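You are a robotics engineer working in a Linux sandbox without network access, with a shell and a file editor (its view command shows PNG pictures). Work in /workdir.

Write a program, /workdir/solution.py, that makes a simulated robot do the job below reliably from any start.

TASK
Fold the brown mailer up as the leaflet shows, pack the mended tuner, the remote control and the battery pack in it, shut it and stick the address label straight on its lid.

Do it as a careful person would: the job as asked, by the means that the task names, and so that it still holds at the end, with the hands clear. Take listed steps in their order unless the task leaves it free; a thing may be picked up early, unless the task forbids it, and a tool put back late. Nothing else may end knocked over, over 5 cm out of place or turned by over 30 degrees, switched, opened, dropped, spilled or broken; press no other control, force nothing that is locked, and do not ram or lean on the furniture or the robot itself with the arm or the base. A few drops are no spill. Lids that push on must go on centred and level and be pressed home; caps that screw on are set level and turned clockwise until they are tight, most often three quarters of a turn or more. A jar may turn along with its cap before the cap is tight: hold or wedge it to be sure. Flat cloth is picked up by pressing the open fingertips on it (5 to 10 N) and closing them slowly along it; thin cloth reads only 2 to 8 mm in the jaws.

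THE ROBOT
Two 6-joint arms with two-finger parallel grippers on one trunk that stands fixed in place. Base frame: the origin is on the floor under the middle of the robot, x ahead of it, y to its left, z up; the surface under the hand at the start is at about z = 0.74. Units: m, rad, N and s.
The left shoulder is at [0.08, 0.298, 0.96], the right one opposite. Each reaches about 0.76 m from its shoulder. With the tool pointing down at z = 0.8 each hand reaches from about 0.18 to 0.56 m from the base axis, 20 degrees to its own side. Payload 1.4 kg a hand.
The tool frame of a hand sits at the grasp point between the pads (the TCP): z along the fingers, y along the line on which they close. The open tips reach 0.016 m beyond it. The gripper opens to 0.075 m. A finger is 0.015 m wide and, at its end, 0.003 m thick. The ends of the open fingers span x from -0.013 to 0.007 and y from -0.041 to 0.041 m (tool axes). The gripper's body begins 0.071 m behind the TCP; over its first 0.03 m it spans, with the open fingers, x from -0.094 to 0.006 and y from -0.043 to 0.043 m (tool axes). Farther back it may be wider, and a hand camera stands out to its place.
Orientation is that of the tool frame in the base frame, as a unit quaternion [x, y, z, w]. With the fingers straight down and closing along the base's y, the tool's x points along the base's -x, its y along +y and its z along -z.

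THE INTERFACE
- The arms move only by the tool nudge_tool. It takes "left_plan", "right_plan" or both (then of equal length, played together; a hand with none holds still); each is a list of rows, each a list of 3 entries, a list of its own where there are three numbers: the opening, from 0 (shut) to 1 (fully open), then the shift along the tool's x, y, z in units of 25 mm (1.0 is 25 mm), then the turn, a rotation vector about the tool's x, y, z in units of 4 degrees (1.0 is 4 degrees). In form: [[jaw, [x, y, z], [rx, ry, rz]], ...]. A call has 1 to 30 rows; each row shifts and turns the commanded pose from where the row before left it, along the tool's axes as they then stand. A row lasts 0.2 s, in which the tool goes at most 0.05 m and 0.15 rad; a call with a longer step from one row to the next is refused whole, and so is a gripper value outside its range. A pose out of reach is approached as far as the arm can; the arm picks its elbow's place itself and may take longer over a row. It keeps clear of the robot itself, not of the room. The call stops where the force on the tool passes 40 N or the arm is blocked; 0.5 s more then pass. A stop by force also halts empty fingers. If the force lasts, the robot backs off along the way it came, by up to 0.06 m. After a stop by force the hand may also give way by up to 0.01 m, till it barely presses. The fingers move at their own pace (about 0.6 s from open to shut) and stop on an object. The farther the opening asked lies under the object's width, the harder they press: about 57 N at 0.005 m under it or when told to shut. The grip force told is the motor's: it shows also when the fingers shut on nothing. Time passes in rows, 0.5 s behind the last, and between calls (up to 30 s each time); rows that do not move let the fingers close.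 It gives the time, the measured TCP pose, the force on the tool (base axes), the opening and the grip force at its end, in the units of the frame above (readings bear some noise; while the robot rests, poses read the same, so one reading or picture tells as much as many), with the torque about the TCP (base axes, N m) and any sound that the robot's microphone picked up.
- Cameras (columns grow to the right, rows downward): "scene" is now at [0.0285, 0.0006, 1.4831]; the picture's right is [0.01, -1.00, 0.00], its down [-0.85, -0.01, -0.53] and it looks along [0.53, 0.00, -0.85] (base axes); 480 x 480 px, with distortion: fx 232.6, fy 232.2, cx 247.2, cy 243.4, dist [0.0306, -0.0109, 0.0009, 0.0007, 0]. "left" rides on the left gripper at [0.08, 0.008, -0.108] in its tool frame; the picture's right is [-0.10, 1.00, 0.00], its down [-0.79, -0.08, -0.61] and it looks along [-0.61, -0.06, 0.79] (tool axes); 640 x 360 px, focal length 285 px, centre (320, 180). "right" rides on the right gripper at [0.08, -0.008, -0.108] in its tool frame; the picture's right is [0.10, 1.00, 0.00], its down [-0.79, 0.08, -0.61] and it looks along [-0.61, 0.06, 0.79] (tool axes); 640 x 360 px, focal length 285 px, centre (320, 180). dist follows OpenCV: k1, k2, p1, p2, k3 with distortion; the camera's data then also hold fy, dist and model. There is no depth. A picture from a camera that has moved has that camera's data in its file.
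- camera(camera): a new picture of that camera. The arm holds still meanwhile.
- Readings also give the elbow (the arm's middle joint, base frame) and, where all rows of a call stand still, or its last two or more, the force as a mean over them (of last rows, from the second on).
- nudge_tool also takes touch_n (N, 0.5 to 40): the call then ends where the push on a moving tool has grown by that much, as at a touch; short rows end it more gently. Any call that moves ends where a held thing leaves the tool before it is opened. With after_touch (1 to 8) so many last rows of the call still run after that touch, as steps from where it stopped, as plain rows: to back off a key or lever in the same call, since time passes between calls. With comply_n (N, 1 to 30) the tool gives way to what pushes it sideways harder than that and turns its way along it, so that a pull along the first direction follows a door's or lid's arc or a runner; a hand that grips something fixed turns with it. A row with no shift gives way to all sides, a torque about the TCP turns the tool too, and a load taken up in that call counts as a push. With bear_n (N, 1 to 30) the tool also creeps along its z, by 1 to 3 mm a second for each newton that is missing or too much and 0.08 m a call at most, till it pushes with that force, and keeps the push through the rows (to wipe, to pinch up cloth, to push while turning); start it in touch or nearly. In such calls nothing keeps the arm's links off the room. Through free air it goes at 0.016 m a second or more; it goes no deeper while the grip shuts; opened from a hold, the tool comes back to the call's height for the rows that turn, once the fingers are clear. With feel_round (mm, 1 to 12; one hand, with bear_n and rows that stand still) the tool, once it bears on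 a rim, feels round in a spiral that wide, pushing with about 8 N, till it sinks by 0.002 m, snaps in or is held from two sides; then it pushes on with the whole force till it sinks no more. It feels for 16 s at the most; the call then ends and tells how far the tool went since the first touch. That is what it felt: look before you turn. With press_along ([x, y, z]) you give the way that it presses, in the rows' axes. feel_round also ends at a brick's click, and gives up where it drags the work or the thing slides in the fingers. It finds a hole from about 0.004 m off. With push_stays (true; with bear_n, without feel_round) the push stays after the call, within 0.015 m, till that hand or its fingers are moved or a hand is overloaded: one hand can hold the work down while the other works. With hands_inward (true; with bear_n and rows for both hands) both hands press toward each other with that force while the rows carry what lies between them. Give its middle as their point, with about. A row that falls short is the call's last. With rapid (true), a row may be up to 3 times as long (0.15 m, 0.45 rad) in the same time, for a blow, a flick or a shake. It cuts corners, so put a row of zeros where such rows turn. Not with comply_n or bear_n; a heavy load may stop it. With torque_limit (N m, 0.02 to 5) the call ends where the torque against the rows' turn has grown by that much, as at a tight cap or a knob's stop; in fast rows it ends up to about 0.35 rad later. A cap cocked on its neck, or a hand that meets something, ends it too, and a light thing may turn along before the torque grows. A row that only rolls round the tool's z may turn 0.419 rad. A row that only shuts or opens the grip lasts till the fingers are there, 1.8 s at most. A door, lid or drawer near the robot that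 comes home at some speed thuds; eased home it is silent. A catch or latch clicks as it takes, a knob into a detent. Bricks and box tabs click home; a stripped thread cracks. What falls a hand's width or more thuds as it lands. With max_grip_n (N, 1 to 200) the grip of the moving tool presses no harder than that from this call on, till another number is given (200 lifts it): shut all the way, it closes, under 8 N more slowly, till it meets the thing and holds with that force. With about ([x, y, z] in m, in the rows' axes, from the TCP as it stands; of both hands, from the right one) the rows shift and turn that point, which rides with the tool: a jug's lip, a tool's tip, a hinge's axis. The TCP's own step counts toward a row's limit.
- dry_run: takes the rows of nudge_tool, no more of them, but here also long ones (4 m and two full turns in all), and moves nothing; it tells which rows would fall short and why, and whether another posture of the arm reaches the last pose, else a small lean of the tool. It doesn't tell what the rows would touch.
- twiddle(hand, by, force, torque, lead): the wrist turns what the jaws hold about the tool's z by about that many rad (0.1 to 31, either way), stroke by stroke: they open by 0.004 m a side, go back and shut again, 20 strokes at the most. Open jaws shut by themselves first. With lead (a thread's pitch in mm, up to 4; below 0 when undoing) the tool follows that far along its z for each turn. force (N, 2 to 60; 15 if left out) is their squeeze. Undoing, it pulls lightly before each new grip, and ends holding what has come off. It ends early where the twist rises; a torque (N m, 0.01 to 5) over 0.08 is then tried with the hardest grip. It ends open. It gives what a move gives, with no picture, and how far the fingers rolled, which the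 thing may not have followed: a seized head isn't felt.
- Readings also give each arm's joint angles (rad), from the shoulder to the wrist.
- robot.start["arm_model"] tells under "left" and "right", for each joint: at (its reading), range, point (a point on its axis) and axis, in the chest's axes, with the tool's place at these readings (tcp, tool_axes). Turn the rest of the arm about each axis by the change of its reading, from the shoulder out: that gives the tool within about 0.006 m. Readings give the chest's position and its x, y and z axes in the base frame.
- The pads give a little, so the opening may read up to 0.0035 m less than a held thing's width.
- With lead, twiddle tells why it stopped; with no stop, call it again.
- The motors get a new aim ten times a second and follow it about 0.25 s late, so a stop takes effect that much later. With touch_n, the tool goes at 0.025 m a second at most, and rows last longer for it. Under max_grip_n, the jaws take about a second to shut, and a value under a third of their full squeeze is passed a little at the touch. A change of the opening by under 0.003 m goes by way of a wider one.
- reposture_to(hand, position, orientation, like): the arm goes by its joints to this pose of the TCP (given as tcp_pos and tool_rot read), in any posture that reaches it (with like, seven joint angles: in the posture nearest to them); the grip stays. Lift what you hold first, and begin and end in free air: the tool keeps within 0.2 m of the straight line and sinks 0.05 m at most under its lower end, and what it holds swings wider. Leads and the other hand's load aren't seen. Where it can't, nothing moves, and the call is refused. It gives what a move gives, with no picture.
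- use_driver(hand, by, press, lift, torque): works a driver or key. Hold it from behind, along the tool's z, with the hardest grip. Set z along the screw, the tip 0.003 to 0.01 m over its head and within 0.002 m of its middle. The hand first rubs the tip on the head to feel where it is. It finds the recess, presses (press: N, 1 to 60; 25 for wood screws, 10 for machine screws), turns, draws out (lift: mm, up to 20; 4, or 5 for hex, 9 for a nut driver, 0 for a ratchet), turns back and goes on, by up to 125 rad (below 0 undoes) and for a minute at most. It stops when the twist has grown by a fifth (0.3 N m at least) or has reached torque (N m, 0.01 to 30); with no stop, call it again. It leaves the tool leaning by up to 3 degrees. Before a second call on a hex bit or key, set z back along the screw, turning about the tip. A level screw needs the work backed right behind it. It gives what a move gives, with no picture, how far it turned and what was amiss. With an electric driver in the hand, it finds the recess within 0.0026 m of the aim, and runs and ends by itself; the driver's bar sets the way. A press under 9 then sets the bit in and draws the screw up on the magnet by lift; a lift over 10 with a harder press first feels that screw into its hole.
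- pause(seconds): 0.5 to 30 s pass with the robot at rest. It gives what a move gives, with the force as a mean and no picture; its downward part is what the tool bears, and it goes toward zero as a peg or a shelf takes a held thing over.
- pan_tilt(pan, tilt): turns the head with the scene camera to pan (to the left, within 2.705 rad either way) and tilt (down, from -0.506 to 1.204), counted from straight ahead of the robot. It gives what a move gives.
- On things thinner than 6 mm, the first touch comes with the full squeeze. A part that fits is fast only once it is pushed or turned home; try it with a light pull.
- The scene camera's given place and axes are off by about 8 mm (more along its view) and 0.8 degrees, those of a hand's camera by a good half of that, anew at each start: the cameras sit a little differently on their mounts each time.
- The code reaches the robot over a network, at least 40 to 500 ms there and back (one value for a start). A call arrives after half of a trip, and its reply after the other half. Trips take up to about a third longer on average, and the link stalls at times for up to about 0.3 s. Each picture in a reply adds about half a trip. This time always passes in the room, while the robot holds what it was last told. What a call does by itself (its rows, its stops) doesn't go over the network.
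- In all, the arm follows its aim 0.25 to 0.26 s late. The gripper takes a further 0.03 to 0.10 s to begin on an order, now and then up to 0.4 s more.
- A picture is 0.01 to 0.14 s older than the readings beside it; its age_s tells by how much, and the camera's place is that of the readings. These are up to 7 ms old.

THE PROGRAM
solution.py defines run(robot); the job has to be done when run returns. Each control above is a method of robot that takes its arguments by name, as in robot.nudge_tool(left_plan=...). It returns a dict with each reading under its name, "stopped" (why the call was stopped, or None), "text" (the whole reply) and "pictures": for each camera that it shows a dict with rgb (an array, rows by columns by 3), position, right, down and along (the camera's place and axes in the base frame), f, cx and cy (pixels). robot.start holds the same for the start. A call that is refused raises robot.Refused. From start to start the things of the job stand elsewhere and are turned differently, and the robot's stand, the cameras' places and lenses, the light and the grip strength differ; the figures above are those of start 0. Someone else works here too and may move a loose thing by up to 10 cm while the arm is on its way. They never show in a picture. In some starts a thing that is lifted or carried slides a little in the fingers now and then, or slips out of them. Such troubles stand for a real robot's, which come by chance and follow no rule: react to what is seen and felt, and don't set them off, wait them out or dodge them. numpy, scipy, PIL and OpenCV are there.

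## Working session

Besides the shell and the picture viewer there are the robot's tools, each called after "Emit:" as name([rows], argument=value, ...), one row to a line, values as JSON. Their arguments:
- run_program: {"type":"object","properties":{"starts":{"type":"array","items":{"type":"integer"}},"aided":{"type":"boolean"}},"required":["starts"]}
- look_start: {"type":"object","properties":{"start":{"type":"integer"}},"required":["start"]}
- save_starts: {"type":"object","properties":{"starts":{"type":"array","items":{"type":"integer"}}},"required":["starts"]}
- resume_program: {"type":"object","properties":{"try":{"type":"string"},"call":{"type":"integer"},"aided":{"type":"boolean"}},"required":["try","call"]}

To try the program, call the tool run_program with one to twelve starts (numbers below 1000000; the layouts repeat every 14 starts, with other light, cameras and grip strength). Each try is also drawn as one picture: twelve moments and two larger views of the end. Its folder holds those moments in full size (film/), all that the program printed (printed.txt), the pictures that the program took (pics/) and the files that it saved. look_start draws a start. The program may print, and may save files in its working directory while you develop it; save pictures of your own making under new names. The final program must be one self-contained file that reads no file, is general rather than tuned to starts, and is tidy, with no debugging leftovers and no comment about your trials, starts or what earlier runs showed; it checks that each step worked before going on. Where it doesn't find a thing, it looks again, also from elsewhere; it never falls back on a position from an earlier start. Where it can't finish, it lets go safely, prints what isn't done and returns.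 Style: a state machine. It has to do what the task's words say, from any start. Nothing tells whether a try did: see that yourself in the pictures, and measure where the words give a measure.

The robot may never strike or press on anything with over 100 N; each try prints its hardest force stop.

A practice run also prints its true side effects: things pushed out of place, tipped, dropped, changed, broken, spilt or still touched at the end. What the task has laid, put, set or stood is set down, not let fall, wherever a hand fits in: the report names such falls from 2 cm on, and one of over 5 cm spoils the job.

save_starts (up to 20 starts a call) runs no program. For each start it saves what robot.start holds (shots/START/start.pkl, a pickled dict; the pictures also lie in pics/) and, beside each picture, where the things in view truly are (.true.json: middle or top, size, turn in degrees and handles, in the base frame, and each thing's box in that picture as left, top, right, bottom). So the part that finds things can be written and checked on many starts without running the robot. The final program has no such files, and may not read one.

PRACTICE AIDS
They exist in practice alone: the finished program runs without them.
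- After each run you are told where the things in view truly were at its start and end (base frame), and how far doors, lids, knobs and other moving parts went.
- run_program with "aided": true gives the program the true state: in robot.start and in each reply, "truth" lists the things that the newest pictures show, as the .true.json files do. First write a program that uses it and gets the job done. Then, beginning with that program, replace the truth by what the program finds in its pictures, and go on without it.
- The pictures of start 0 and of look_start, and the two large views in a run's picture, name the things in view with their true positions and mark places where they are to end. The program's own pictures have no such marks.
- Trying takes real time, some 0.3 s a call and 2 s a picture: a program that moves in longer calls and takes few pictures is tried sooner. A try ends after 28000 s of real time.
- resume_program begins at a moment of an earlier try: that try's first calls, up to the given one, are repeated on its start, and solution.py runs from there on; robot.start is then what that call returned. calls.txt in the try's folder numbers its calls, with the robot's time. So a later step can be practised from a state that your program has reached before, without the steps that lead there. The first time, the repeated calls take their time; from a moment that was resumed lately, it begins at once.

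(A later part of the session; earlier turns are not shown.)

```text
truly, parts that move: brown mailer right outer wall turns from 90 (shut) to 0 (open) degrees: -0 at the start, -0 to 15.8 on the way, 2.8 at the end; brown mailer right wall top turns from 90 (shut) to 0 (open) degrees: 0 at the start, 0 to 0.5 on the way, 0.5 at the end; brown mailer right back ear turns from 90 (shut) to 0 (open) degrees: -0 at the start, -5.1 to 121.9 on the way, 62 at the end; brown mailer right inner wall turns from 90 (shut) to 0 (open) degrees: 0 at the start, 0 to 0.3 on the way, 0.3 at the end; brown mailer right front ear turns from 90 (shut) to 0 (open) degrees: -0 at the start, -0 to 172 on the way, 91.5 at the end; brown mailer back wall turns from 90 (shut) to 0 (open) degrees: 0 at the start, 0 to 93.1 on the way, 69.1 at the end; brown mailer front wall turns from 90 (shut) to 0 (open) degrees: -0 at the start, -0 to 92.1 on the way, 53.2 at the end; brown mailer right lid wing turns from 90 (shut) to 0 (open) degrees: 1 at the start, -7.2 to 1 on the way, -0.2 at the end

start 32: the program ran to its end; ended at 1197 s after 638 calls; force stops 0; side effects: none; picture: runs/099_start32/film.png
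truly, at the start (base frame, m): brown mailer middle [0.383, -0.06, 0.741], turned -77.0 degrees; mended tuner middle [0.509, 0.192, 0.749], turned -37.0 degrees; brown mailer inside top [0.387, -0.059, 0.743], turned -77.0 degrees; remote control middle [0.311, 0.248, 0.748], turned -95.0 degrees; battery pack middle [0.654, 0.279, 0.748], turned 46.0 degrees; address label middle [0.33, -0.402, 0.815], turned -108.0 degrees; brown mailer front wall middle [0.286, -0.083, 0.741], turned to 0.0 degrees (shut 90.0, open 0.0); brown mailer left inner wall middle [0.333, 0.153, 0.741], turned to 0.0 degrees (shut 90.0, open 0.0); brown mailer right front ear middle [0.316, -0.208, 0.741], turned to -0.0 degrees (shut 90.0, open 0.0); brown mailer left wall top middle [0.342, 0.115, 0.741], turned to 0.0 degrees (shut 90.0, open 0.0); brown mailer right outer wall middle [0.415, -0.197, 0.741], turned to -0.0 degrees (shut 90.0, open 0.0); brown mailer left outer wall middle [0.351, 0.076, 0.741], turned to -0.0 degrees (shut 90.0, open 0.0); brown mailer left back ear middle [0.45, 0.088, 0.741], turned to 0.0 degrees (shut 90.0, open 0.0); brown mailer right wall top middle [0.424, -0.235, 0.741], turned to 0.0 degrees (shut 90.0, open 0.0); brown mailer left front ear middle [0.257, 0.043, 0.741], turned to -0.0 degrees (shut 90.0, open 0.0); brown mailer right inner wall middle [0.433, -0.274, 0.741], turned to 0.0 degrees (shut 90.0, open 0.0)
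truly, at the end (base frame, m): brown mailer middle [0.395, -0.139, 0.741], turned -44.0 degrees; mended tuner middle [0.4, -0.098, 0.752], turned -46.0 degrees; brown mailer inside top [0.397, -0.136, 0.743], turned -44.0 degrees; remote control middle [0.495, 0.307, 0.748], turned -89.0 degrees; battery pack middle [0.453, -0.148, 0.751], turned 45.0 degrees; address label middle [0.33, -0.402, 0.815], turned -108.0 degrees; label feeder middle [0.361, -0.412, 0.777], turned -108.0 degrees; folded grey t-shirt middle [0.409, 0.511, 0.769], turned -89.0 degrees; folded grey t-shirt middle [0.426, 0.516, 0.749], turned -91.0 degrees; white button middle [0.337, 0.739, 0.755], turned -90.0 degrees; black socket collar middle [0.39, 0.755, 0.753], turned -90.0 degrees; range knob middle [0.445, 0.75, 0.76], turned -90.0 degrees; brown mailer right front ear middle [0.44, -0.237, 0.779], turned to 89.5 degrees (shut 90.0, open 0.0); brown mailer front wall middle [0.348, -0.188, 0.778], turned to 84.5 degrees (shut 90.0, open 0.0); green t-shirt middle [0.578, -0.456, 0.763], its own corners (two of the hem, then the upper outer ends) [[0.646, -0.397, 0.746], [0.562, -0.477, 0.742], [0.535, -0.291, 0.741], [0.7, -0.364, 0.742]], the middle of its top edge [0.594, -0.321, 0.748], 21% lying open; red socket collar middle [0.39, 0.801, 0.753], turned -90.0 degrees
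truly, parts that move: brown mailer front wall turns from 90 (shut) to 0 (open) degrees: 0 at the start, 0 to 91.6 on the way, 84.5 at the end; brown mailer left inner wall turns from 90 (shut) to 0 (open) degrees: 0 at the start, -2.3 to 111.6 on the way, 89.7 at the end; brown mailer right front ear turns from 90 (shut) to 0 (open) degrees: -0 at the start, -0 to 172 on the way, 89.5 at the end; brown mailer left wall top turns from 90 (shut) to 0 (open) degrees: 0 at the start, -2.2 to 99.1 on the way, 89.7 at the end; brown mailer right outer wall turns from 90 (shut) to 0 (open) degrees: -0 at the start, -0.1 to 90.4 on the way, 89.6 at the end; brown mailer left outer wall turns from 90 (shut) to 0 (open) degrees: -0 at the start, -0.4 to 90.4 on the way, 89.6 at the end; brown mailer left back ear turns from 90 (shut) to 0 (open) degrees: 0 at the start, -5.4 to 169.7 on the way, 89.6 at the end; brown mailer right wall top turns from 90 (shut) to 0 (open) degrees: 0 at the start, -1 to 91.9 on the way, 86.3 at the end

start 33: the program ran to its end; ended at 966 s after 673 calls; force stops 0; side effects: none; picture: runs/099_start33/film.png
truly, at the start (base frame, m): brown mailer middle [0.38, 0.066, 0.742], turned -75.0 degrees; mended tuner middle [0.548, 0.339, 0.749], turned -13.0 degrees; brown mailer inside top [0.384, 0.067, 0.743], turned -75.0 degrees; remote control middle [0.345, 0.345, 0.748], turned -88.0 degrees; battery pack middle [0.688, 0.307, 0.748], turned -116.0 degrees; address label middle [0.344, -0.385, 0.815], turned -93.0 degrees; brown mailer left outer wall middle [0.344, 0.201, 0.742], turned to 0.1 degrees (shut 90.0, open 0.0); brown mailer left wall top middle [0.334, 0.239, 0.742], turned to -0.0 degrees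 (shut 90.0, open 0.0); brown mailer front wall middle [0.283, 0.039, 0.741], turned to 0.0 degrees (shut 90.0, open 0.0); brown mailer left inner wall middle [0.323, 0.277, 0.742], turned to -0.0 degrees (shut 90.0, open 0.0); brown mailer right front ear middle [0.318, -0.085, 0.742], turned to 0.0 degrees (shut 90.0, open 0.0); brown mailer left front ear middle [0.251, 0.164, 0.741], turned to -0.0 degrees (shut 90.0, open 0.0); brown mailer left back ear middle [0.443, 0.216, 0.742], turned to 0.0 degrees (shut 90.0, open 0.0); brown mailer right outer wall middle [0.417, -0.07, 0.742], turned to 0.0 degrees (shut 90.0, open 0.0); brown mailer right wall top middle [0.427, -0.108, 0.742], turned to -0.0 degrees (shut 90.0, open 0.0); brown mailer back wall middle [0.477, 0.092, 0.742], turned to -0.0 degrees (shut 90.0, open 0.0)
truly, at the end (base frame, m): brown mailer middle [0.432, -0.061, 0.741], turned -76.0 degrees; address label middle [0.449, -0.078, 0.821], turned -75.0 degrees; label feeder middle [0.314, -0.382, 0.777], turned -91.0 degrees; folded grey t-shirt middle [0.458, 0.561, 0.769], turned -89.0 degrees; folded grey t-shirt middle [0.475, 0.566, 0.749], turned -91.0 degrees; brown mailer right wall top middle [0.456, -0.158, 0.815], turned to 86.5 degrees (shut 90.0, open 0.0); green t-shirt middle [0.628, -0.406, 0.762], its own corners (two of the hem, then the upper outer ends) [[0.696, -0.346, 0.746], [0.612, -0.427, 0.742], [0.585, -0.24, 0.741], [0.75, -0.314, 0.741]], the middle of its top edge [0.644, -0.271, 0.749], 21% lying open; brown mailer right outer wall middle [0.457, -0.161, 0.778], turned to 89.6 degrees (shut 90.0, open 0.0); brown mailer right inner wall middle [0.455, -0.154, 0.779], turned to 92.9 degrees (shut 90.0,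 open 0.0)
truly, parts that move: brown mailer left outer wall turns from 90 (shut) to 0 (open) degrees: 0.1 at the start, -0 to 90.3 on the way, 89.6 at the end; brown mailer left wall top turns from 90 (shut) to 0 (open) degrees: -0 at the start, -0.2 to 90.9 on the way, 88.3 at the end; brown mailer front wall turns from 90 (shut) to 0 (open) degrees: 0 at the start, 0 to 92.1 on the way, 84.3 at the end; brown mailer left inner wall turns from 90 (shut) to 0 (open) degrees: -0 at the start, -0.3 to 117.1 on the way, 91 at the end; brown mailer right front ear turns from 90 (shut) to 0 (open) degrees: 0 at the start, 0 to 172 on the way, 89.5 at the end; brown mailer left front ear turns from 90 (shut) to 0 (open) degrees: -0 at the start, -0 to 172 on the way, 89.5 at the end; brown mailer left back ear turns from 90 (shut) to 0 (open) degrees: 0 at the start, -5.2 to 172 on the way, 89.5 at the end; brown mailer right outer wall turns from 90 (shut) to 0 (open) degrees: 0 at the start, -0.2 to 90.4 on the way, 89.6 at the end

start 34: the program ran to its end; ended at 512 s after 263 calls; force stops 1, the hardest at 40 N; side effects: none; picture: runs/099_start34/film.png
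truly, at the start (base frame, m): brown mailer middle [0.298, 0.048, 0.741], turned -74.0 degrees; mended tuner middle [0.492, 0.353, 0.749], turned -19.0 degrees; brown mailer inside top [0.302, 0.049, 0.743], turned -74.0 degrees; remote control middle [0.335, 0.376, 0.748], turned -68.0 degrees; battery pack middle [0.642, 0.268, 0.748], turned 142.0 degrees; address label middle [0.338, -0.325, 0.815], turned -104.0 degrees; brown mailer right front ear middle [0.238, -0.104, 0.741], turned to -0.0 degrees (shut 90.0, open 0.0); brown mailer front wall middle [0.201, 0.02, 0.741], turned to 0.0 degrees (shut 90.0, open 0.0); brown mailer right outer wall middle [0.337, -0.087, 0.741], turned to -0.0 degrees (shut 90.0, open 0.0); brown mailer right wall top middle [0.348, -0.125, 0.741], turned to 0.0 degrees (shut 90.0, open 0.0); brown mailer left back ear middle [0.357, 0.199, 0.741], turned to 0.0 degrees (shut 90.0, open 0.0); brown mailer left wall top middle [0.248, 0.22, 0.741], turned to 0.0 degrees (shut 90.0, open 0.0); brown mailer left outer wall middle [0.259, 0.182, 0.741], turned to 0.0 degrees (shut 90.0, open 0.0); brown mailer left inner wall middle [0.237, 0.258, 0.741], turned to 0.0 degrees (shut 90.0, open 0.0); brown mailer right inner wall middle [0.358, -0.163, 0.741], turned to 0.0 degrees (shut 90.0, open 0.0); brown mailer right back ear middle [0.429, -0.049, 0.741], turned to 0.0 degrees (shut 90.0, open 0.0)
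truly, at the end (base frame, m): brown mailer middle [0.466, 0.107, 0.741], turned -101.0 degrees; mended tuner middle [0.458, 0.418, 0.749], turned -3.0 degrees; brown mailer inside top [0.47, 0.106, 0.743], turned -101.0 degrees; remote control middle [0.597, 0.438, 0.748], turned -76.0 degrees; battery pack middle [0.644, 0.332, 0.748], turned 90.0 degrees; address label middle [0.338, -0.325, 0.815], turned -104.0 degrees; folded grey t-shirt middle [0.408, 0.611, 0.769], turned -89.0 degrees; label feeder middle [0.37, -0.333, 0.777], turned -104.0 degrees; folded grey t-shirt middle [0.425, 0.616, 0.749], turned -91.0 degrees; brown mailer left front ear middle [0.394, 0.253, 0.743], turned to 0.9 degrees (shut 90.0, open 0.0); brown mailer left inner wall middle [0.509, 0.322, 0.743], turned to 0.8 degrees (shut 90.0, open 0.0); brown mailer left wall top middle [0.502, 0.283, 0.742], turned to 0.7 degrees (shut 90.0, open 0.0); green t-shirt middle [0.578, -0.356, 0.763], its own corners (two of the hem, then the upper outer ends) [[0.646, -0.296, 0.746], [0.562, -0.377, 0.742], [0.535, -0.191, 0.741], [0.7, -0.264, 0.741]], the middle of its top edge [0.594, -0.22, 0.748], 21% lying open; brown mailer left outer wall middle [0.494, 0.244, 0.742], turned to 0.1 degrees (shut 90.0, open 0.0); brown mailer front wall middle [0.368, 0.126, 0.742], turned to 0.9 degrees (shut 90.0, open 0.0)
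truly, parts that move: brown mailer right front ear turns from 90 (shut) to 0 (open) degrees: -0 at the start, -0 to 1.3 on the way, 1.2 at the end; brown mailer front wall turns from 90 (shut) to 0 (open) degrees: 0 at the start, 0 to 1.2 on the way, 0.9 at the end; brown mailer right outer wall turns from 90 (shut) to 0 (open) degrees: -0 at the start, -0.3 to 4 on the way, 0 at the end; brown mailer right wall top turns from 90 (shut) to 0 (open) degrees: 0 at the start, 0 to 0.1 on the way, 0.1 at the end; brown mailer left back ear turns from 90 (shut) to 0 (open) degrees: 0 at the start, -4.9 to 0.1 on the way, -1.3 at the end; brown mailer left wall top turns from 90 (shut) to 0 (open) degrees: 0 at the start, 0 to 0.7 on the way, 0.7 at the end; brown mailer left outer wall turns from 90 (shut) to 0 (open) degrees: 0 at the start, 0 to 0.4 on the way, 0.1 at the end; brown mailer left inner wall turns from 90 (shut) to 0 (open) degrees: 0 at the start, -0.1 to 0.8 on the way, 0.8 at the end

start 35: the program ran to its end; ended at 1138 s after 653 calls; force stops 0; side effects: none; picture: runs/099_start35/film.png
truly, at the start (base frame, m): brown mailer middle [0.339, -0.079, 0.741], turned -87.0 degrees; mended tuner middle [0.462, 0.175, 0.749], turned 24.0 degrees; brown mailer inside top [0.343, -0.079, 0.743], turned -87.0 degrees; remote control middle [0.224, 0.223, 0.748], turned -91.0 degrees; battery pack middle [0.563, 0.225, 0.748], turned -43.0 degrees; address label middle [0.284, -0.462, 0.815], turned -100.0 degrees; brown mailer left wall top middle [0.33, 0.101, 0.741], turned to 0.0 degrees (shut 90.0, open 0.0); brown mailer left inner wall middle [0.329, 0.14, 0.741], turned to 0.0 degrees (shut 90.0, open 0.0); brown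 mailer left outer wall middle [0.332, 0.061, 0.741], turned to 0.0 degrees (shut 90.0, open 0.0); brown mailer left front ear middle [0.234, 0.045, 0.741], turned to -0.0 degrees (shut 90.0, open 0.0); brown mailer left back ear middle [0.432, 0.054, 0.741], turned to 0.0 degrees (shut 90.0, open 0.0); brown mailer right front ear middle [0.245, -0.212, 0.741], turned to -0.0 degrees (shut 90.0, open 0.0); brown mailer right outer wall middle [0.345, -0.219, 0.741], turned to -0.0 degrees (shut 90.0, open 0.0); brown mailer front wall middle [0.238, -0.084, 0.741], turned to 0.0 degrees (shut 90.0, open 0.0); brown mailer right wall top middle [0.347, -0.259, 0.741], turned to 0.0 degrees (shut 90.0, open 0.0); brown mailer right inner wall middle [0.348, -0.298, 0.741], turned to 0.0 degrees (shut 90.0, open 0.0)
truly, at the end (base frame, m): address label middle [0.451, -0.076, 0.814], turned -75.0 degrees; label feeder middle [0.317, -0.468, 0.777], turned -100.0 degrees; folded grey t-shirt middle [0.356, 0.464, 0.769], turned -87.0 degrees; folded grey t-shirt middle [0.375, 0.467, 0.749], turned -91.0 degrees; red socket collar middle [0.34, 0.751, 0.753], turned -90.0 degrees; green t-shirt middle [0.528, -0.506, 0.763], its own corners (two of the hem, then the upper outer ends) [[0.596, -0.447, 0.746], [0.512, -0.527, 0.742], [0.485, -0.341, 0.741], [0.65, -0.414, 0.742]], the middle of its top edge [0.544, -0.371, 0.748], 21% lying open; parts board middle [0.375, 0.755, 0.75], turned -90.0 degrees; display block middle [0.457, 0.71, 0.755], turned -90.0 degrees; brown mailer right front ear middle [0.445, -0.167, 0.779], turned to 89.7 degrees (shut 90.0, open 0.0); brown mailer right wall top middle [0.482, -0.154, 0.815], turned to 88.2 degrees (shut 90.0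, open 0.0)
truly, parts that move: brown mailer left wall top turns from 90 (shut) to 0 (open) degrees: 0 at the start, -0.2 to 91.2 on the way, 88.6 at the end; brown mailer left inner wall turns from 90 (shut) to 0 (open) degrees: 0 at the start, -0.3 to 115.9 on the way, 90.7 at the end; brown mailer left outer wall turns from 90 (shut) to 0 (open) degrees: 0 at the start, 0 to 90.3 on the way, 89.6 at the end; brown mailer left front ear turns from 90 (shut) to 0 (open) degrees: -0 at the start, -0 to 172 on the way, 89.7 at the end; brown mailer left back ear turns from 90 (shut) to 0 (open) degrees: 0 at the start, -5.3 to 170.5 on the way, 89.6 at the end; brown mailer right front ear turns from 90 (shut) to 0 (open) degrees: -0 at the start, -0 to 172 on the way, 89.7 at the end; brown mailer right outer wall turns from 90 (shut) to 0 (open) degrees: -0 at the start, -0.1 to 90.4 on the way, 89.6 at the end; brown mailer front wall turns from 90 (shut) to 0 (open) degrees: 0 at the start, 0 to 92.3 on the way, 84.4 at the end

start 36: the program ran to its end; ended at 1040 s after 693 calls; force stops 0; side effects: none; picture: runs/099_start36/film.png
truly, at the start (base frame, m): brown mailer middle [0.266, -0.03, 0.741], turned -121.0 degrees; mended tuner middle [0.439, 0.241, 0.749], turned -176.0 degrees; brown mailer inside top [0.269, -0.032, 0.743], turned -121.0 degrees; remote control middle [0.244, 0.238, 0.748], turned -72.0 degrees; battery pack middle [0.496, 0.155, 0.748], turned 26.0 degrees; address label middle [0.265, -0.473, 0.815], turned -90.0 degrees; brown mailer right outer wall middle [0.194, -0.15, 0.741], turned to -0.0 degrees (shut 90.0, open 0.0); brown mailer right back ear middle [0.285, -0.191, 0.741], turned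 to 0.0 degrees (shut 90.0, open 0.0); brown mailer left front ear middle [0.246, 0.132, 0.741], turned to -0.0 degrees (shut 90.0, open 0.0); brown mailer back wall middle [0.352, -0.081, 0.741], turned to -0.0 degrees (shut 90.0, open 0.0); brown mailer left wall top middle [0.358, 0.125, 0.741], turned to 0.0 degrees (shut 90.0, open 0.0); brown mailer left outer wall middle [0.337, 0.09, 0.741], turned to -0.0 degrees (shut 90.0, open 0.0); brown mailer right wall top middle [0.174, -0.184, 0.741], turned to 0.0 degrees (shut 90.0, open 0.0); brown mailer left inner wall middle [0.378, 0.158, 0.741], turned to 0.0 degrees (shut 90.0, open 0.0); brown mailer front wall middle [0.18, 0.021, 0.741], turned to 0.0 degrees (shut 90.0, open 0.0); brown mailer right inner wall middle [0.154, -0.218, 0.741], turned to 0.0 degrees (shut 90.0, open 0.0)
truly, at the end (base frame, m): address label middle [0.461, -0.073, 0.814], turned -72.0 degrees; label feeder middle [0.229, -0.471, 0.777], turned -85.0 degrees; folded grey t-shirt middle [0.358, 0.458, 0.769], turned -88.0 degrees; folded grey t-shirt middle [0.375, 0.465, 0.749], turned -91.0 degrees; green t-shirt middle [0.528, -0.506, 0.763], its own corners (two of the hem, then the upper outer ends) [[0.596, -0.446, 0.746], [0.512, -0.527, 0.742], [0.485, -0.341, 0.741], [0.65, -0.414, 0.742]], the middle of its top edge [0.544, -0.371, 0.748], 21% lying open; parts board middle [0.375, 0.755, 0.75], turned -90.0 degrees; display block middle [0.457, 0.71, 0.755], turned -90.0 degrees; brown mailer right front ear middle [0.455, -0.164, 0.779], turned to 89.5 degrees (shut 90.0, open 0.0); brown mailer right wall top middle [0.491, -0.151, 0.815], turned to 86.7 degrees (shut 90.0, open 0.0)
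truly, parts that move: brown mailer right outer wall turns from 90 (shut) to 0 (open) degrees: -0 at the start, -0.1 to 90.4 on the way, 89.6 at the end; brown mailer right back ear turns from 90 (shut) to 0 (open) degrees: 0 at the start, -5 to 171.1 on the way, 89.6 at the end; brown mailer left front ear turns from 90 (shut) to 0 (open) degrees: -0 at the start, -0 to 172 on the way, 89.6 at the end; brown mailer back wall turns from 90 (shut) to 0 (open) degrees: -0 at the start, -0 to 95.9 on the way, 90.9 at the end; brown mailer left wall top turns from 90 (shut) to 0 (open) degrees: 0 at the start, 0 to 99.7 on the way, 89.6 at the end; brown mailer left outer wall turns from 90 (shut) to 0 (open) degrees: -0 at the start, -0.2 to 90.4 on the way, 89.6 at the end; brown mailer right wall top turns from 90 (shut) to 0 (open) degrees: 0 at the start, 0 to 92.8 on the way, 86.7 at the end; brown mailer left inner wall turns from 90 (shut) to 0 (open) degrees: 0 at the start, 0 to 109.3 on the way, 89.7 at the end

start 37: the program ran to its end; ended at 475 s after 302 calls; force stops 0; side effects: none; picture: runs/099_start37/film.png
truly, at the start (base frame, m): brown mailer middle [0.355, 0.123, 0.741], turned -97.0 degrees; mended tuner middle [0.639, 0.32, 0.749], turned -2.0 degrees; brown mailer inside top [0.359, 0.123, 0.743], turned -97.0 degrees; remote control middle [0.323, 0.42, 0.748], turned -74.0 degrees; battery pack middle [0.601, 0.417, 0.748], turned -97.0 degrees; address label middle [0.317, -0.223, 0.815], turned -112.0 degrees; brown mailer left front ear middle [0.273, 0.264, 0.741], turned to -0.0 degrees (shut 90.0, open 0.0); brown mailer right front ear middle [0.24, 0.008, 0.741], turned to -0.0 degrees (shut 90.0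, open 0.0); brown mailer right outer wall middle [0.337, -0.016, 0.741], turned to 0.0 degrees (shut 90.0, open 0.0); brown mailer right wall top middle [0.332, -0.055, 0.741], turned to 0.0 degrees (shut 90.0, open 0.0); brown mailer right inner wall middle [0.327, -0.094, 0.741], turned to 0.0 degrees (shut 90.0, open 0.0); brown mailer left outer wall middle [0.373, 0.262, 0.741], turned to -0.0 degrees (shut 90.0, open 0.0); brown mailer left wall top middle [0.378, 0.302, 0.741], turned to 0.0 degrees (shut 90.0, open 0.0); brown mailer left inner wall middle [0.383, 0.341, 0.741], turned to 0.0 degrees (shut 90.0, open 0.0); brown mailer front wall middle [0.255, 0.136, 0.741], turned to 0.0 degrees (shut 90.0, open 0.0); brown mailer right back ear middle [0.437, -0.017, 0.741], turned to 0.0 degrees (shut 90.0, open 0.0)
truly, at the end (base frame, m): mended tuner middle [0.501, 0.445, 0.749], turned 19.0 degrees; remote control middle [0.323, 0.42, 0.748], turned -74.0 degrees; battery pack middle [0.601, 0.417, 0.748], turned -97.0 degrees; address label middle [0.316, -0.223, 0.815], turned -112.0 degrees; folded grey t-shirt middle [0.458, 0.661, 0.769], turned -89.0 degrees; label feeder middle [0.347, -0.235, 0.777], turned -112.0 degrees; folded grey t-shirt middle [0.475, 0.666, 0.749], turned -91.0 degrees; brown mailer left inner wall middle [0.27, 0.194, 0.803], turned to 0.7 degrees (shut 90.0, open 0.0); brown mailer left front ear middle [0.286, 0.097, 0.881], turned to -0.2 degrees (shut 90.0, open 0.0); brown mailer left outer wall middle [0.306, 0.126, 0.794], turned to -0.1 degrees (shut 90.0, open 0.0); brown mailer left lid wing middle [0.456, 0.214, 0.746], turned to 0.8 degrees (shut 90.0, open 0.0); brown mailer left back ear middle [0.385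, 0.137, 0.773], turned to 87.0 degrees (shut 90.0, open 0.0)
truly, parts that move: brown mailer left front ear turns from 90 (shut) to 0 (open) degrees: -0 at the start, -5.1 to 4.9 on the way, -0.2 at the end; brown mailer right front ear turns from 90 (shut) to 0 (open) degrees: -0 at the start, -0 to 172 on the way, 74.2 at the end; brown mailer right outer wall turns from 90 (shut) to 0 (open) degrees: 0 at the start, -0.1 to 15.8 on the way, 3.3 at the end; brown mailer right wall top turns from 90 (shut) to 0 (open) degrees: 0 at the start, 0 to 1.5 on the way, 1 at the end; brown mailer right inner wall turns from 90 (shut) to 0 (open) degrees: 0 at the start, 0 to 1.3 on the way, 1 at the end; brown mailer left outer wall turns from 90 (shut) to 0 (open) degrees: -0 at the start, -0.3 to 2.3 on the way, -0.1 at the end; brown mailer left wall top turns from 90 (shut) to 0 (open) degrees: 0 at the start, 0 to 47.7 on the way, 20.5 at the end; brown mailer left inner wall turns from 90 (shut) to 0 (open) degrees: 0 at the start, 0 to 11 on the way, 0.7 at the end

start 38: the program ran to its end; ended at 1079 s after 707 calls; force stops 0; side effects: none; picture: runs/099_start38/film.png
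truly, at the start (base frame, m): brown mailer middle [0.368, 0.023, 0.741], turned -72.0 degrees; mended tuner middle [0.511, 0.296, 0.749], turned -34.0 degrees; brown mailer inside top [0.372, 0.024, 0.743], turned -72.0 degrees; remote control middle [0.314, 0.327, 0.748], turned 59.0 degrees; battery pack middle [0.631, 0.276, 0.748], turned -116.0 degrees; address label middle [0.297, -0.359, 0.815], turned -102.0 degrees; brown mailer left inner wall middle [0.301, 0.231, 0.741], turned to 0.0 degrees (shut 90.0, open 0.0); brown mailer left wall top middle [0.313, 0.194, 0.741], turned to 0.0 degrees (shut 90.0, open 0.0); brown mailer left outer wall middle [0.325, 0.156, 0.741], turned to 0.0 degrees (shut 90.0, open 0.0); brown mailer left back ear middle [0.423, 0.176, 0.741], turned to 0.0 degrees (shut 90.0, open 0.0); brown mailer left front ear middle [0.234, 0.115, 0.741], turned to -0.0 degrees (shut 90.0, open 0.0); brown mailer front wall middle [0.273, -0.008, 0.741], turned to 0.0 degrees (shut 90.0, open 0.0); brown mailer right front ear middle [0.314, -0.13, 0.741], turned to -0.0 degrees (shut 90.0, open 0.0); brown mailer right outer wall middle [0.412, -0.11, 0.741], turned to -0.0 degrees (shut 90.0, open 0.0); brown mailer left lid wing middle [0.521, 0.198, 0.741], turned to 0.0 degrees (shut 90.0, open 0.0); brown mailer right wall top middle [0.424, -0.148, 0.741], turned to 0.0 degrees (shut 90.0, open 0.0)
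truly, at the end (base frame, m): address label middle [0.455, -0.072, 0.814], turned -75.0 degrees; label feeder middle [0.326, -0.368, 0.777], turned -99.0 degrees; folded grey t-shirt middle [0.409, 0.561, 0.769], turned -89.0 degrees; folded grey t-shirt middle [0.426, 0.566, 0.749], turned -91.0 degrees; black socket collar middle [0.39, 0.805, 0.753], turned -90.0 degrees; green t-shirt middle [0.578, -0.406, 0.763], its own corners (two of the hem, then the upper outer ends) [[0.646, -0.347, 0.746], [0.562, -0.427, 0.742], [0.535, -0.241, 0.741], [0.7, -0.314, 0.742]], the middle of its top edge [0.594, -0.271, 0.748], 21% lying open; brown mailer right front ear middle [0.434, -0.159, 0.779], turned to 89.7 degrees (shut 90.0, open 0.0); brown mailer right wall top middle [0.472, -0.15, 0.815], turned to 85.0 degrees (shut 90.0, open 0.0)
truly, parts that move: brown mailer left inner wall turns from 90 (shut) to 0 (open) degrees: 0 at the start, -18.6 to 128.7 on the way, 92.2 at the end; brown mailer left wall top turns from 90 (shut) to 0 (open) degrees: 0 at the start, -33 to 91 on the way, 87.2 at the end; brown mailer left outer wall turns from 90 (shut) to 0 (open) degrees: 0 at the start, -0.1 to 90.5 on the way, 89.6 at the end; brown mailer left back ear turns from 90 (shut) to 0 (open) degrees: 0 at the start, -4.5 to 169.8 on the way, 89.6 at the end; brown mailer left front ear turns from 90 (shut) to 0 (open) degrees: -0 at the start, -0 to 172 on the way, 89.9 at the end; brown mailer front wall turns from 90 (shut) to 0 (open) degrees: 0 at the start, 0 to 92 on the way, 84.2 at the end; brown mailer right front ear turns from 90 (shut) to 0 (open) degrees: -0 at the start, -0 to 172 on the way, 89.7 at the end; brown mailer right outer wall turns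 from 90 (shut) to 0 (open) degrees: -0 at the start, -0.1 to 90.4 on the way, 89.6 at the end

start 39: the program ran to its end; ended at 894 s after 508 calls; force stops 1, the hardest at 40 N; side effects: none; picture: runs/099_start39/film.png
truly, at the start (base frame, m): brown mailer middle [0.386, -0.011, 0.741], turned -87.0 degrees; mended tuner middle [0.547, 0.233, 0.749], turned 5.0 degrees; brown mailer inside top [0.39, -0.011, 0.743], turned -87.0 degrees; remote control middle [0.358, 0.298, 0.748], turned -81.0 degrees; battery pack middle [0.706, 0.187, 0.748], turned -135.0 degrees; address label middle [0.378, -0.364, 0.815], turned -98.0 degrees; brown mailer left inner wall middle [0.375, 0.208, 0.741], turned to 0.0 degrees (shut 90.0, open 0.0); brown mailer left wall top middle [0.377, 0.169, 0.741], turned to 0.0 degrees (shut 90.0, open 0.0); brown mailer right front ear middle [0.293, -0.145, 0.741], turned to -0.0 degrees (shut 90.0, open 0.0); brown mailer front wall middle [0.286, -0.016, 0.741], turned to 0.0 degrees (shut 90.0, open 0.0); brown mailer left outer wall middle [0.379, 0.129, 0.741], turned to 0.0 degrees (shut 90.0, open 0.0); brown mailer right outer wall middle [0.393, -0.151, 0.741], turned to -0.0 degrees (shut 90.0, open 0.0); brown mailer left front ear middle [0.281, 0.113, 0.741], turned to -0.0 degrees (shut 90.0, open 0.0); brown mailer right wall top middle [0.395, -0.191, 0.741], turned to 0.0 degrees (shut 90.0, open 0.0); brown mailer left back ear middle [0.479, 0.123, 0.741], turned to 0.0 degrees (shut 90.0, open 0.0); brown mailer right inner wall middle [0.397, -0.23, 0.741], turned to 0.0 degrees (shut 90.0, open 0.0)
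truly, at the end (base frame, m): brown mailer middle [0.423, -0.013, 0.741], turned -104.0 degrees; mended tuner middle [0.512, 0.289, 0.749], turned -1.0 degrees; brown mailer inside top [0.427, -0.014, 0.743], turned -104.0 degrees; remote control middle [0.358, 0.298, 0.748], turned -81.0 degrees; battery pack middle [0.604, 0.28, 0.748], turned -92.0 degrees; address label middle [0.378, -0.364, 0.815], turned -98.0 degrees; label feeder middle [0.411, -0.369, 0.777], turned -98.0 degrees; folded grey t-shirt middle [0.458, 0.511, 0.769], turned -89.0 degrees; folded grey t-shirt middle [0.475, 0.516, 0.749], turned -91.0 degrees; brown mailer right inner wall middle [0.37, -0.225, 0.75], turned to 0.6 degrees (shut 90.0, open 0.0); brown mailer right wall top middle [0.379, -0.187, 0.747], turned to 0.5 degrees (shut 90.0, open 0.0); range knob middle [0.495, 0.75, 0.76], turned -90.0 degrees; brown mailer left inner wall middle [0.469, 0.165, 0.823], turned to -0.1 degrees (shut 90.0, open 0.0); brown mailer right lid wing middle [0.48, -0.151, 0.872], turned to -0.5 degrees (shut 90.0, open 0.0); green t-shirt middle [0.628, -0.456, 0.763], its own corners (two of the hem, then the upper outer ends) [[0.696, -0.396, 0.746], [0.612, -0.477, 0.742], [0.585, -0.291, 0.741], [0.75, -0.364, 0.741]], the middle of its top edge [0.644, -0.32, 0.748], 21% lying open; brown mailer right outer wall middle [0.389, -0.148, 0.744], turned to 4.0 degrees (shut 90.0, open 0.0)
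truly, parts that move: brown mailer left inner wall turns from 90 (shut) to 0 (open) degrees: 0 at the start, -11.7 to 10.2 on the way, -0.1 at the end; brown mailer left wall top turns from 90 (shut) to 0 (open) degrees: 0 at the start, -20.2 to 31.8 on the way, 17.6 at the end; brown mailer right front ear turns from 90 (shut) to 0 (open) degrees: -0 at the start, -0 to 172 on the way, 91.1 at the end; brown mailer front wall turns from 90 (shut) to 0 (open) degrees: 0 at the start, 0 to 92.1 on the way, 53.2 at the end; brown mailer left outer wall turns from 90 (shut) to 0 (open) degrees: 0 at the start, -0.2 to 117.7 on the way, 38.9 at the end; brown mailer right outer wall turns from 90 (shut) to 0 (open) degrees: -0 at the start, -0 to 17.1 on the way, 4 at the end; brown mailer left front ear turns from 90 (shut) to 0 (open) degrees: -0 at the start, -0 to 172 on the way, 90.9 at the end; brown mailer right wall top turns from 90 (shut) to 0 (open) degrees: 0 at the start, 0 to 2.9 on the way, 0.5 at the end

start 41: the program ran to its end; ended at 526 s after 337 calls; force stops 0; side effects: none; picture: runs/099_start41/film.png
truly, at the start (base frame, m): brown mailer middle [0.338, 0.011, 0.741], turned -94.0 degrees; mended tuner middle [0.51, 0.327, 0.749], turned 35.0 degrees; brown mailer inside top [0.342, 0.011, 0.743], turned -94.0 degrees; remote control middle [0.3, 0.352, 0.748], turned -86.0 degrees; battery pack middle [0.236, 0.275, 0.748], turned -97.0 degrees; address label middle [0.253, -0.364, 0.815], turned -113.0 degrees; brown mailer front wall middle [0.238, 0.018, 0.741], turned to 0.0 degrees (shut 90.0, open 0.0); brown mailer right front ear middle [0.23, -0.11, 0.741], turned to 0.0 degrees (shut 90.0, open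 0.0); brown mailer right outer wall middle [0.328, -0.129, 0.741], turned to 0.0 degrees (shut 90.0, open 0.0); brown mailer right wall top middle [0.325, -0.168, 0.742], turned to 0.0 degrees (shut 90.0, open 0.0); brown mailer left inner wall middle [0.354, 0.229, 0.742], turned to 0.0 degrees (shut 90.0, open 0.0); brown mailer left wall top middle [0.351, 0.19, 0.742], turned to 0.0 degrees (shut 90.0, open 0.0); brown mailer right inner wall middle [0.322, -0.208, 0.742], turned to 0.0 degrees (shut 90.0, open 0.0); brown mailer back wall middle [0.439, 0.004, 0.741], turned to -0.0 degrees (shut 90.0, open 0.0); brown mailer left outer wall middle [0.348, 0.151, 0.741], turned to 0.0 degrees (shut 90.0, open 0.0); brown mailer right back ear middle [0.428, -0.125, 0.741], turned to 0.0 degrees (shut 90.0, open 0.0)
truly, at the end (base frame, m): brown mailer middle [0.378, -0.184, 0.789], turned -87.0 degrees; mended tuner middle [0.503, 0.369, 0.749], turned 9.0 degrees; remote control middle [0.3, 0.352, 0.748], turned -86.0 degrees; battery pack middle [0.236, 0.275, 0.748], turned -97.0 degrees; address label middle [0.253, -0.364, 0.815], turned -113.0 degrees; label feeder middle [0.283, -0.377, 0.777], turned -113.0 degrees; brown mailer right inner wall middle [0.392, -0.403, 0.791], turned to 1.0 degrees (shut 90.0, open 0.0); folded grey t-shirt middle [0.408, 0.561, 0.769], turned -89.0 degrees; brown mailer right front ear middle [0.374, -0.293, 0.865], turned to 72.3 degrees (shut 90.0, open 0.0); brown mailer right wall top middle [0.388, -0.363, 0.79], turned to 0.9 degrees (shut 90.0, open 0.0); folded grey t-shirt middle [0.425, 0.566, 0.749], turned -91.0 degrees; brown mailer right outer wall middle [0.386, -0.324, 0.789], turned to 1.3 degrees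 (shut 90.0, open 0.0); brown mailer front wall middle [0.341, -0.186, 0.871], turned to 53.8 degrees (shut 90.0, open 0.0); brown mailer right back ear middle [0.45, -0.295, 0.779], turned to 60.3 degrees (shut 90.0, open 0.0); green t-shirt middle [0.581, -0.412, 0.764], its own corners (two of the hem, then the upper outer ends) [[0.646, -0.346, 0.745], [0.562, -0.427, 0.742], [0.571, -0.333, 0.799], [0.7, -0.314, 0.742]], the middle of its top edge [0.594, -0.273, 0.747], 19% lying open; brown mailer right lid wing middle [0.553, -0.295, 0.795], turned to 1.7 degrees (shut 90.0, open 0.0)
truly, parts that move: brown mailer front wall turns from 90 (shut) to 0 (open) degrees: 0 at the start, 0 to 92.1 on the way, 53.8 at the end; brown mailer right front ear turns from 90 (shut) to 0 (open) degrees: 0 at the start, 0 to 172 on the way, 72.3 at the end; brown mailer right outer wall turns from 90 (shut) to 0 (open) degrees: 0 at the start, -0.1 to 14.7 on the way, 1.3 at the end; brown mailer right wall top turns from 90 (shut) to 0 (open) degrees: 0 at the start, 0 to 1.3 on the way, 0.9 at the end; brown mailer left inner wall turns from 90 (shut) to 0 (open) degrees: 0 at the start, 0 to 9.5 on the way, 0.8 at the end; brown mailer left wall top turns from 90 (shut) to 0 (open) degrees: 0 at the start, 0 to 32.2 on the way, 14.4 at the end; brown mailer right inner wall turns from 90 (shut) to 0 (open) degrees: 0 at the start, 0 to 1.2 on the way, 1 at the end; brown mailer back wall turns from 90 (shut) to 0 (open) degrees: -0 at the start, -0.1 to 92.1 on the way, 70 at the end
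```

```bash
cd /workdir; cat > sm.sh <<'EOF'
#!/bin/bash
# sm.sh : failures of the last batch
n=${RUN:-$(ls -d /workdir/runs/* | tail -1 | xargs basename | cut -d_ -f1)}
for r in /workdir/runs/${n}_*; do s=${r##*start}; echo "== $s (L$((s%14))) $(grep '^## done' $r/log.txt | cut -d'{' -f1 | cut -c9-) $(grep '^## done' $r/log.txt | grep -o '\[.\{0,45\}')"; awk '/^#[0-9]/{c=$1} /^[a-z_]+: /{print "  ",c,$0}' $r/log.txt | cut -c1-130; done
EOF
bash sm.sh
```

```text
== 29 (L1) call 512 t 871 11:51:37  ['the mailer is not folded up', 'the mended tu
   #42 survey: the hands' pictures of the mailer do not agree
   #346 roll_side: the inner wall did not come down against the ears
   #457 roll_side: the inner wall did not come down against the ears
   #499 set_back_wall: a wing is not between the fingers
   #512 give_up: the arms were stopped in row 10 (right hand): the force on the tool passed its limit at 40 N (the readings are fr
== 30 (L2) call 269 t 493 11:36:46  ['the mailer is not folded up', 'the mended tu
   #56 survey: the battery pack is not to be seen
   #123 survey: the battery pack is not to be seen
   #190 survey: the battery pack is not to be seen
   #259 survey: the battery pack is not to be seen
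== 31 (L3) call 387 t 598 11:44:23  ['the mailer is not folded up', 'the mended tu
   #291 roll_side: the arms were stopped in row 20 (left hand): the force on the tool passed its limit at 40 N (the readings are f
   #320 retake_wing: the wing is not between the fingers
   #349 retake_wing: the wing is not between the fingers
   #378 retake_wing: the wing is not between the fingers
== 32 (L4) call 638 t 1196 11:55:03  ['the battery pack is not packed', 'the remote
   #477 pack: the battery pack is not to be seen
   #519 pack: the battery pack is not to be seen
   #566 pack: the battery pack is not to be seen
   #628 pack: the battery pack is not to be seen
== 33 (L5) call 673 t 966 11:54:08  []
== 34 (L6) call 263 t 512 11:39:22  ['the mailer is not folded up', 'the mended tu
   #164 raise_front_wall: the front wall is not between the fingers
   #194 retake_wing: the wing is not between the fingers
   #224 retake_wing: the wing is not between the fingers
   #254 retake_wing: the wing is not between the fingers
== 35 (L7) call 653 t 1138 11:56:03  []
== 36 (L8) call 693 t 1040 11:55:03  []
== 37 (L9) call 302 t 475 11:43:13  ['the mailer is not folded up', 'the mended tu
   #258 roll_side: the mailer does not look as it should
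   #272 release: the arms were stopped in row 25 (right hand): the arm was blocked; the commanded pose is now the measured one
   #282 assess: the mailer does not look as it should
   #296 release: the arms were stopped in row 18 (right hand): the arm was blocked (forearm on something outside); the commanded p
== 38 (L10) call 707 t 1079 11:54:52  []
== 39 (L11) call 508 t 894 11:52:50  ['the mailer is not folded up', 'the mended tu
   #284 roll_side: the inner wall did not come down against the ears
   #313 retake_side: the side wall is not between the fingers
   #377 retake_wing: the mailer could not be slid into place
   #496 raise_front_wall: the mailer does not look as it should
== 41 (L13) call 337 t 526 11:44:42  ['the mailer is not folded up', 'the mended tu
   #246 raise_side: the finger did not get under the side
   #263 assess: the mailer does not look as it should
   #296 retake_wing: the wing is not between the fingers
   #327 retake_wing: the wing is not between the fingers
```

```bash
cd /workdir && f(){ awk -v a="$2" -v b="$3" '/^#[0-9]/{n=substr($1,2)+0} /LOOK#/{split($1,x,"#");n=x[2]+0} n>=a&&n<=b' runs/$1/log.txt | cut -c1-185; }; declare -f f > seg.sh; echo 'f "$@"' >> seg.sh; grep -E "^## " runs/099_start29/log.txt | head -22 | tr '\n' ';' | cut -c1-900; echo; bash seg.sh 099_start29 262 346
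```

```text
## survey call 0 t 0 11:24:37;## FAILED survey;## release call 46 t 83 11:26:53;## survey call 48 t 86 11:26:55;## make_room call 92 t 167 11:28:51;## make_room call 104 t 189 11:29:22;## make_room call 116 t 209 11:29:53;## square_blank call 116 t 209 11:29:53;## bend_wing call 145 t 246 11:31:10;## take_wing call 163 t 281 11:32:13;## raise_back_wall call 172 t 294 11:32:44;## set_back_wall call 180 t 313 11:33:31;## raise_front_wall call 199 t 350 11:35:14;## hold_right_ears call 222 t 390 11:36:51;## square_back_wall call 256 t 444 11:38:49;## raise_side call 295 t 496 11:40:22;## roll_side call 333 t 555 11:42:30;## FAILED roll_side;## release call 350 t 581 11:43:46;## assess call 355 t 594 11:44:07;## retake_wing call 368 t 621 11:44:53;## set_back_wall call 376 t 636 11:45:12;

#262 square_back_wall+10: (435,40)y7  | le(-1,1,-4)F(-5,-1,0)
   !! stopped in row 12 (left hand): the held thing left the tool; the commanded pose is now the measured one
#266 square_back_wall+11: (429,42)y10 t2 B=69 rfe=89 lw=8 | le(12,8,-8)F(7,4,-2)w6.2
   LOOK#270 square_back_wall+14 q0.34 2.7s mv(-4,1,3) err(-0,-3,1.0) B=79/70 Lid=2/16 lw=-3/8
   !! stopped in row 1 (left hand): the held thing left the tool; the commanded pose is now the measured one
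#274 square_back_wall+17: (429,42)y10 t3 F=92 B=80 | le(14,9,-5)F(5,3,-3)w6.2
   LOOK#278 square_back_wall+14 q0.33 0.5s mv(-3,5,-1) err(-3,2,-1.0) B=83/80 lw=-3/7
#279 square_back_wall+17: (428,42)y11 t3 B=82 ro=2 | le(19,9,-3)F(8,5,-3)w6.4
   LOOK#283 square_back_wall+14 q0.32 2.2s mv(-4,-0,0) err(-4,2,-1.6) B=86/82 lw=-5/7 rw=-4/0
#284 square_back_wall+17: (426,43)y11 t4  | le(22,11,-3)F(8,5,-3)w6.7
   !! stopped in row 4 (left hand): the held thing left the tool; the commanded pose is now the measured one
#288 square_back_wall+18: (416,40)y12 F=89 B=92 rbe=86 ro=0 lw=1 | re(-3,-3,-2)F(0,-2,11)w6.2
#289 square_back_wall+19: (417,39)y12 rfe=93 rbe=92 | re(-4,1,-3)F(-2,-2,12)w2.2
#290 square_back_wall+21: (417,39)y12  | le(-3,-1,-2)F(3,0,-2) re(-4,1,-3)F(-2,-1,12)w2.2
#291 square_back_wall+22: (417,39)y12  | le(-2,0,-2)F(-3,1,0)
   LOOK#295 square_back_wall+23 q0.42 0.5s mv(-8,-2,3) err(-2,1,0.5) F=91/89 B=91/92
## raise_side call 295 t 496 11:40:22
   !! miss left 13 [ -2   6 169 -30  52  27]
#296 fold_ear+7: (417,39)y12 lfe=-3 | le(50,-7,2)F(-2,1,2)
   LOOK#300 fold_ear+8 q0.44 0.4s mv(-3,-3,-0) err(-6,-1,0.4) B=91/92
   !! miss left 10 [  9  10 169 -44  60  40]
#301 fold_ear+9: (417,39)y12 lfe=-13 | le(37,-3,-1)F(0,2,2)
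   !! miss left 4 [  9  40 146 -52  33  45]
#302 fold_ear+10: (416,39)y12 lfe=-4 | le(1,3,-3)F(5,2,3)
#303 fold_ear+11: (416,39)y12  | le(-3,0,-1)F(1,-2,-3)
   LOOK#307 fold_ear+13 q0.37 0.6s mv(0,-2,0) err(-5,-3,0.6) lfe=86/-3
#308 fold_ear+7: (416,39)y12  | le(1,0,-1)F(-4,0,2)
   LOOK#312 fold_ear+8 q0.40 0.4s mv(1,5,-1) err(-4,2,-0.3) B=92/92
#313 fold_ear+9: (416,39)y12  | le(-3,-1,-2)F(3,0,-2)
#314 fold_ear+10: (417,38)y11 lfe=3 lbe=167 | le(1,2,-3)F(-2,4,4)
#315 fold_ear+11: (417,38)y11 lfe=-0 lbe=96 | le(2,0,1)F(-2,-2,-1)
   LOOK#319 fold_ear+13 q0.40 0.5s mv(2,-3,-0) err(-3,-0,0.6) lbe=95/96
#320 raise_side+19: (417,38)y11  | le(1,0,0)F(-2,-2,0)
   LOOK#324 raise_side+20 q0.41 0.4s mv(-1,3,0) err(-4,3,0.9) 
#325 raise_side+21: (411,34)y14 t16 ro=16 | re(-2,2,2)F(4,1,7)w2.2
#326 raise_side+22: (412,33)y14 t16  | le(-3,1,-4)F(0,1,3)
#327 raise_side+23: (409,29)y14 t4 rfe=94 lbe=95 lo=2 lt=31 li=10 ro=4 | le(6,16,-18)F(2,10,-5) re(-4,-6,-2)F(-6,-10,14)w2.8
   LOOK#331 raise_side+25 q0.28 1.9s mv(-6,-9,0) err(-0,2,-1.9) lo=30/2
#332 raise_side+27: (418,8)y13 lt=51 li=6 | le(19,43,-48)F(2,20,-6)
#333 raise_side+28: (416,16)y12 t1 lbe=87 lt=45 | le(20,22,-36)F(2,4,-4)
## roll_side call 333 t 555 11:42:30
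#334 roll_side+16: (406,42)y14 t10 rfe=92 lt=43 li=1 ro=10 | le(10,17,-31)F(2,2,-11)
   LOOK#338 roll_side+17 q0.22 3.2s mv(6,7,-3) err(6,-6,-4.5) lo=36/2
#339 roll_side+18: (413,27)y12 lo=-0 lt=133 li=8 ro=4 | le(0,-1,-1)F(0,0,-1)
   LOOK#343 roll_side+20 q0.25 1.9s mv(-3,0,3) err(-0,12,0.3) lt=77/133 lw=-4/1
#344 roll_side+21: (413,28)y12 lt=77 li=1 | le(-5,7,-7)F(-2,4,1)
#345 roll_side+22: (413,28)y12  | le(-6,5,-7)F(2,-3,-1)w11.2
#346 roll_side+23: (413,28)y12  | le(-6,5,-7)F(0,-3,-1)
roll_side: the inner wall did not come down against the ears
## FAILED roll_side
## release call 350 t 581 11:43:46
```

```bash
cd /workdir && g(){ sed -n "/## $2/,/## FAILED/p" runs/099_start$1/log.txt | sed '/## FAILED/q' | grep -v "left the tool" | cut -c1-150; }; g 31 raise_side | tail -14; echo; g 37 square_back_wall;
```

```text
   !! miss left 2 [ 20  45 150 -82  53  68]
#279 raise_side+27: (402,-78)y10 rbe=92 lt=53 li=5 | le(22,56,-49)F(0,29,-1)
   !! miss left 3 [ 13  47 152 -82  47  64]
#280 raise_side+28: (399,-72)y10 lt=48 | le(17,32,-40)F(4,5,-2)
## roll_side call 280 t 430 11:40:03
   !! miss left 5 [  4  43 157 -82  39  60]
#281 roll_side+16: (395,-47)y10 t10 lo=2 lt=40 li=1 ro=10 | le(22,24,-29)F(4,3,-11)
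   LOOK#285 roll_side+17 q0.20 2.0s mv(9,13,-2) err(10,-7,-3.2) lo=50/2
   !! stopped in row 8 (left hand): the force on the tool passed its limit at 40 N (the readings are from after the stop); the commanded pose is now t
   !! miss left 3 [ 30  21 140 -31  74  55]
   !! stopped in row 20 (left hand): the force on the tool passed its limit at 40 N (the readings are from after the stop); the commanded pose is now 
#291 roll_side+18: (409,-66)y5 t3 B=91 lt=110 li=7 ro=3 | le(0,0,0)F(-2,2,0)
roll_side: the arms were stopped in row 20 (left hand): the force on the tool passed its limit at 40 N (the readings are from after the stop); the com
## FAILED roll_side

## square_back_wall call 179 t 304 11:36:05
#180 square_back_wall+7: (447,121)y18  | le(-2,1,-3)F(-6,-2,1)
   LOOK#185 square_back_wall+8 q0.37 0.6s mv(-5,3,4) err(3,0,0.6) F=89/89 B=63/62
#186 square_back_wall+10: (447,121)y18  | le(-1,0,-2)F(-6,-1,1)
#190 square_back_wall+11: (443,121)y19 F=87 B=84 Lid=-3 rfe=88 rbe=87 lw=4 | le(3,5,-7)F(5,2,-2)w5.4
   LOOK#194 square_back_wall+14 q0.44 0.6s mv(-5,-1,2) err(2,-2,1.0) B=85/84
#195 square_back_wall+17: (442,121)y20 B=88 rfe=87 rbe=86 | le(3,4,-4)F(5,3,-1)w5.7
   LOOK#199 square_back_wall+14 q0.44 0.5s mv(-2,1,0) err(1,-1,1.4) B=87/88
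#200 square_back_wall+17: (441,122)y21 t1  | le(5,4,-3)F(5,3,-1)w5.9
   LOOK#204 square_back_wall+14 q0.44 0.4s mv(-1,0,-0) err(0,-2,0.2) B=85/88 Lid=1/-3 lw=0/5
#205 square_back_wall+17: (440,122)y21 t1 Lid=-2 rbe=84 | le(12,4,-3)F(7,4,-1)w5.9
#209 square_back_wall+18: (438,120)y22 t1 B=92 Lid=-5 rbe=88 lw=1 | re(1,5,0)F(-3,1,10)w6.2
#210 square_back_wall+19: (438,120)y23 t1 rfe=91 rbe=90 | re(0,5,0)F(-4,-1,11)w2.2
#211 square_back_wall+21: (438,120)y23  | le(-1,-2,0)F(4,0,-1) re(0,6,-1)F(-4,0,12)w2.2
#212 square_back_wall+22: (438,120)y23  | le(-1,0,-2)F(-4,-1,0)
   LOOK#216 square_back_wall+23 q0.38 0.6s mv(-2,3,1) err(2,1,0.6) F=83/88 B=90/92
## raise_side call 216 t 348 11:38:15
   !! left hand out of reach, approached as far as the arm can: row 15 (row 15: the arm would meet the robot's body; short by 0.024 m and 0.14 rad)
   !! miss left 11 [-18  12 169 -28  48  24]
#218 fold_ear+7: (438,120)y22  | le(64,5,13)F(0,0,0)
   LOOK#222 fold_ear+8 q0.40 0.4s mv(-1,-1,-0) err(1,0,0.5) B=90/92
   !! left hand out of reach, approached as far as the arm can: row 1 (row 1: the arm would meet the robot's body; short by 0.017 m and 0.035 rad)
   !! miss left 9 [ -8  14 169 -40  56  37]
#224 fold_ear+9: (438,120)y23 lfe=-2 | le(39,21,9)F(0,2,1)
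   !! miss left 2 [ -5  39 145 -41  30  42]
#226 fold_ear+10: (436,119)y24 lfe=-5 | le(-1,2,-4)F(2,0,2)
#227 fold_ear+11: (436,119)y24  | le(-5,0,0)F(2,0,-3)
   LOOK#231 fold_ear+13 q0.41 0.5s mv(-4,-0,1) err(-1,0,-0.6) lfe=89/-5
#232 fold_ear+7: (436,119)y24  | le(1,-1,0)F(-3,1,2)
   LOOK#236 fold_ear+8 q0.39 0.4s mv(6,-0,1) err(5,-0,0.7) B=91/92
#237 fold_ear+9: (436,119)y24  | le(-3,0,0)F(4,0,-3)
#238 fold_ear+10: (437,118)y23 lfe=5 lbe=168 | le(-3,3,-1)F(-3,6,6)
#239 fold_ear+11: (437,118)y23 lfe=-1 lbe=88 | le(3,1,1)F(-2,-1,-2)
   LOOK#243 fold_ear+13 q0.37 0.5s mv(-2,-0,-1) err(2,1,0.9) lbe=89/88
#244 raise_side+19: (437,118)y23  | le(2,0,0)F(-3,-1,1)
   LOOK#248 raise_side+20 q0.42 0.4s mv(1,0,-0) err(2,2,0.5) 
#249 raise_side+21: (436,111)y23 t16 ro=16 | re(-4,0,-1)F(5,2,8)w2.2
#250 raise_side+22: (436,111)y23 t16  | le(-4,1,-3)F(0,1,2)
#251 raise_side+23: (439,104)y26 t5 rfe=95 rbe=92 lo=2 lt=28 li=11 ro=5 | le(5,13,-14)F(2,10,-3) re(0,-9,0)F(-6,-8,13)w2.7
   LOOK#255 raise_side+25 q0.28 2.9s mv(-1,-17,-1) err(5,-2,-3.0) lo=32/2
#256 raise_side+27: (458,75)y24 F=86 lt=48 li=6 ro=2 | le(12,39,-49)F(2,19,-9)
#257 raise_side+28: (454,87)y23 t2 lt=42 | le(15,20,-33)F(0,5,-4)
## roll_side call 257 t 406 11:40:34
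#258 roll_side+16: (438,114)y24 t11 lt=34 li=1 ro=11 | le(10,17,-31)F(0,3,-12)
   LOOK#262 roll_side+17 q0.18 2.2s mv(11,9,-1) err(13,-3,-3.5) B=88/92 lo=55/2
roll_side: the mailer does not look as it should
## FAILED roll_side
```

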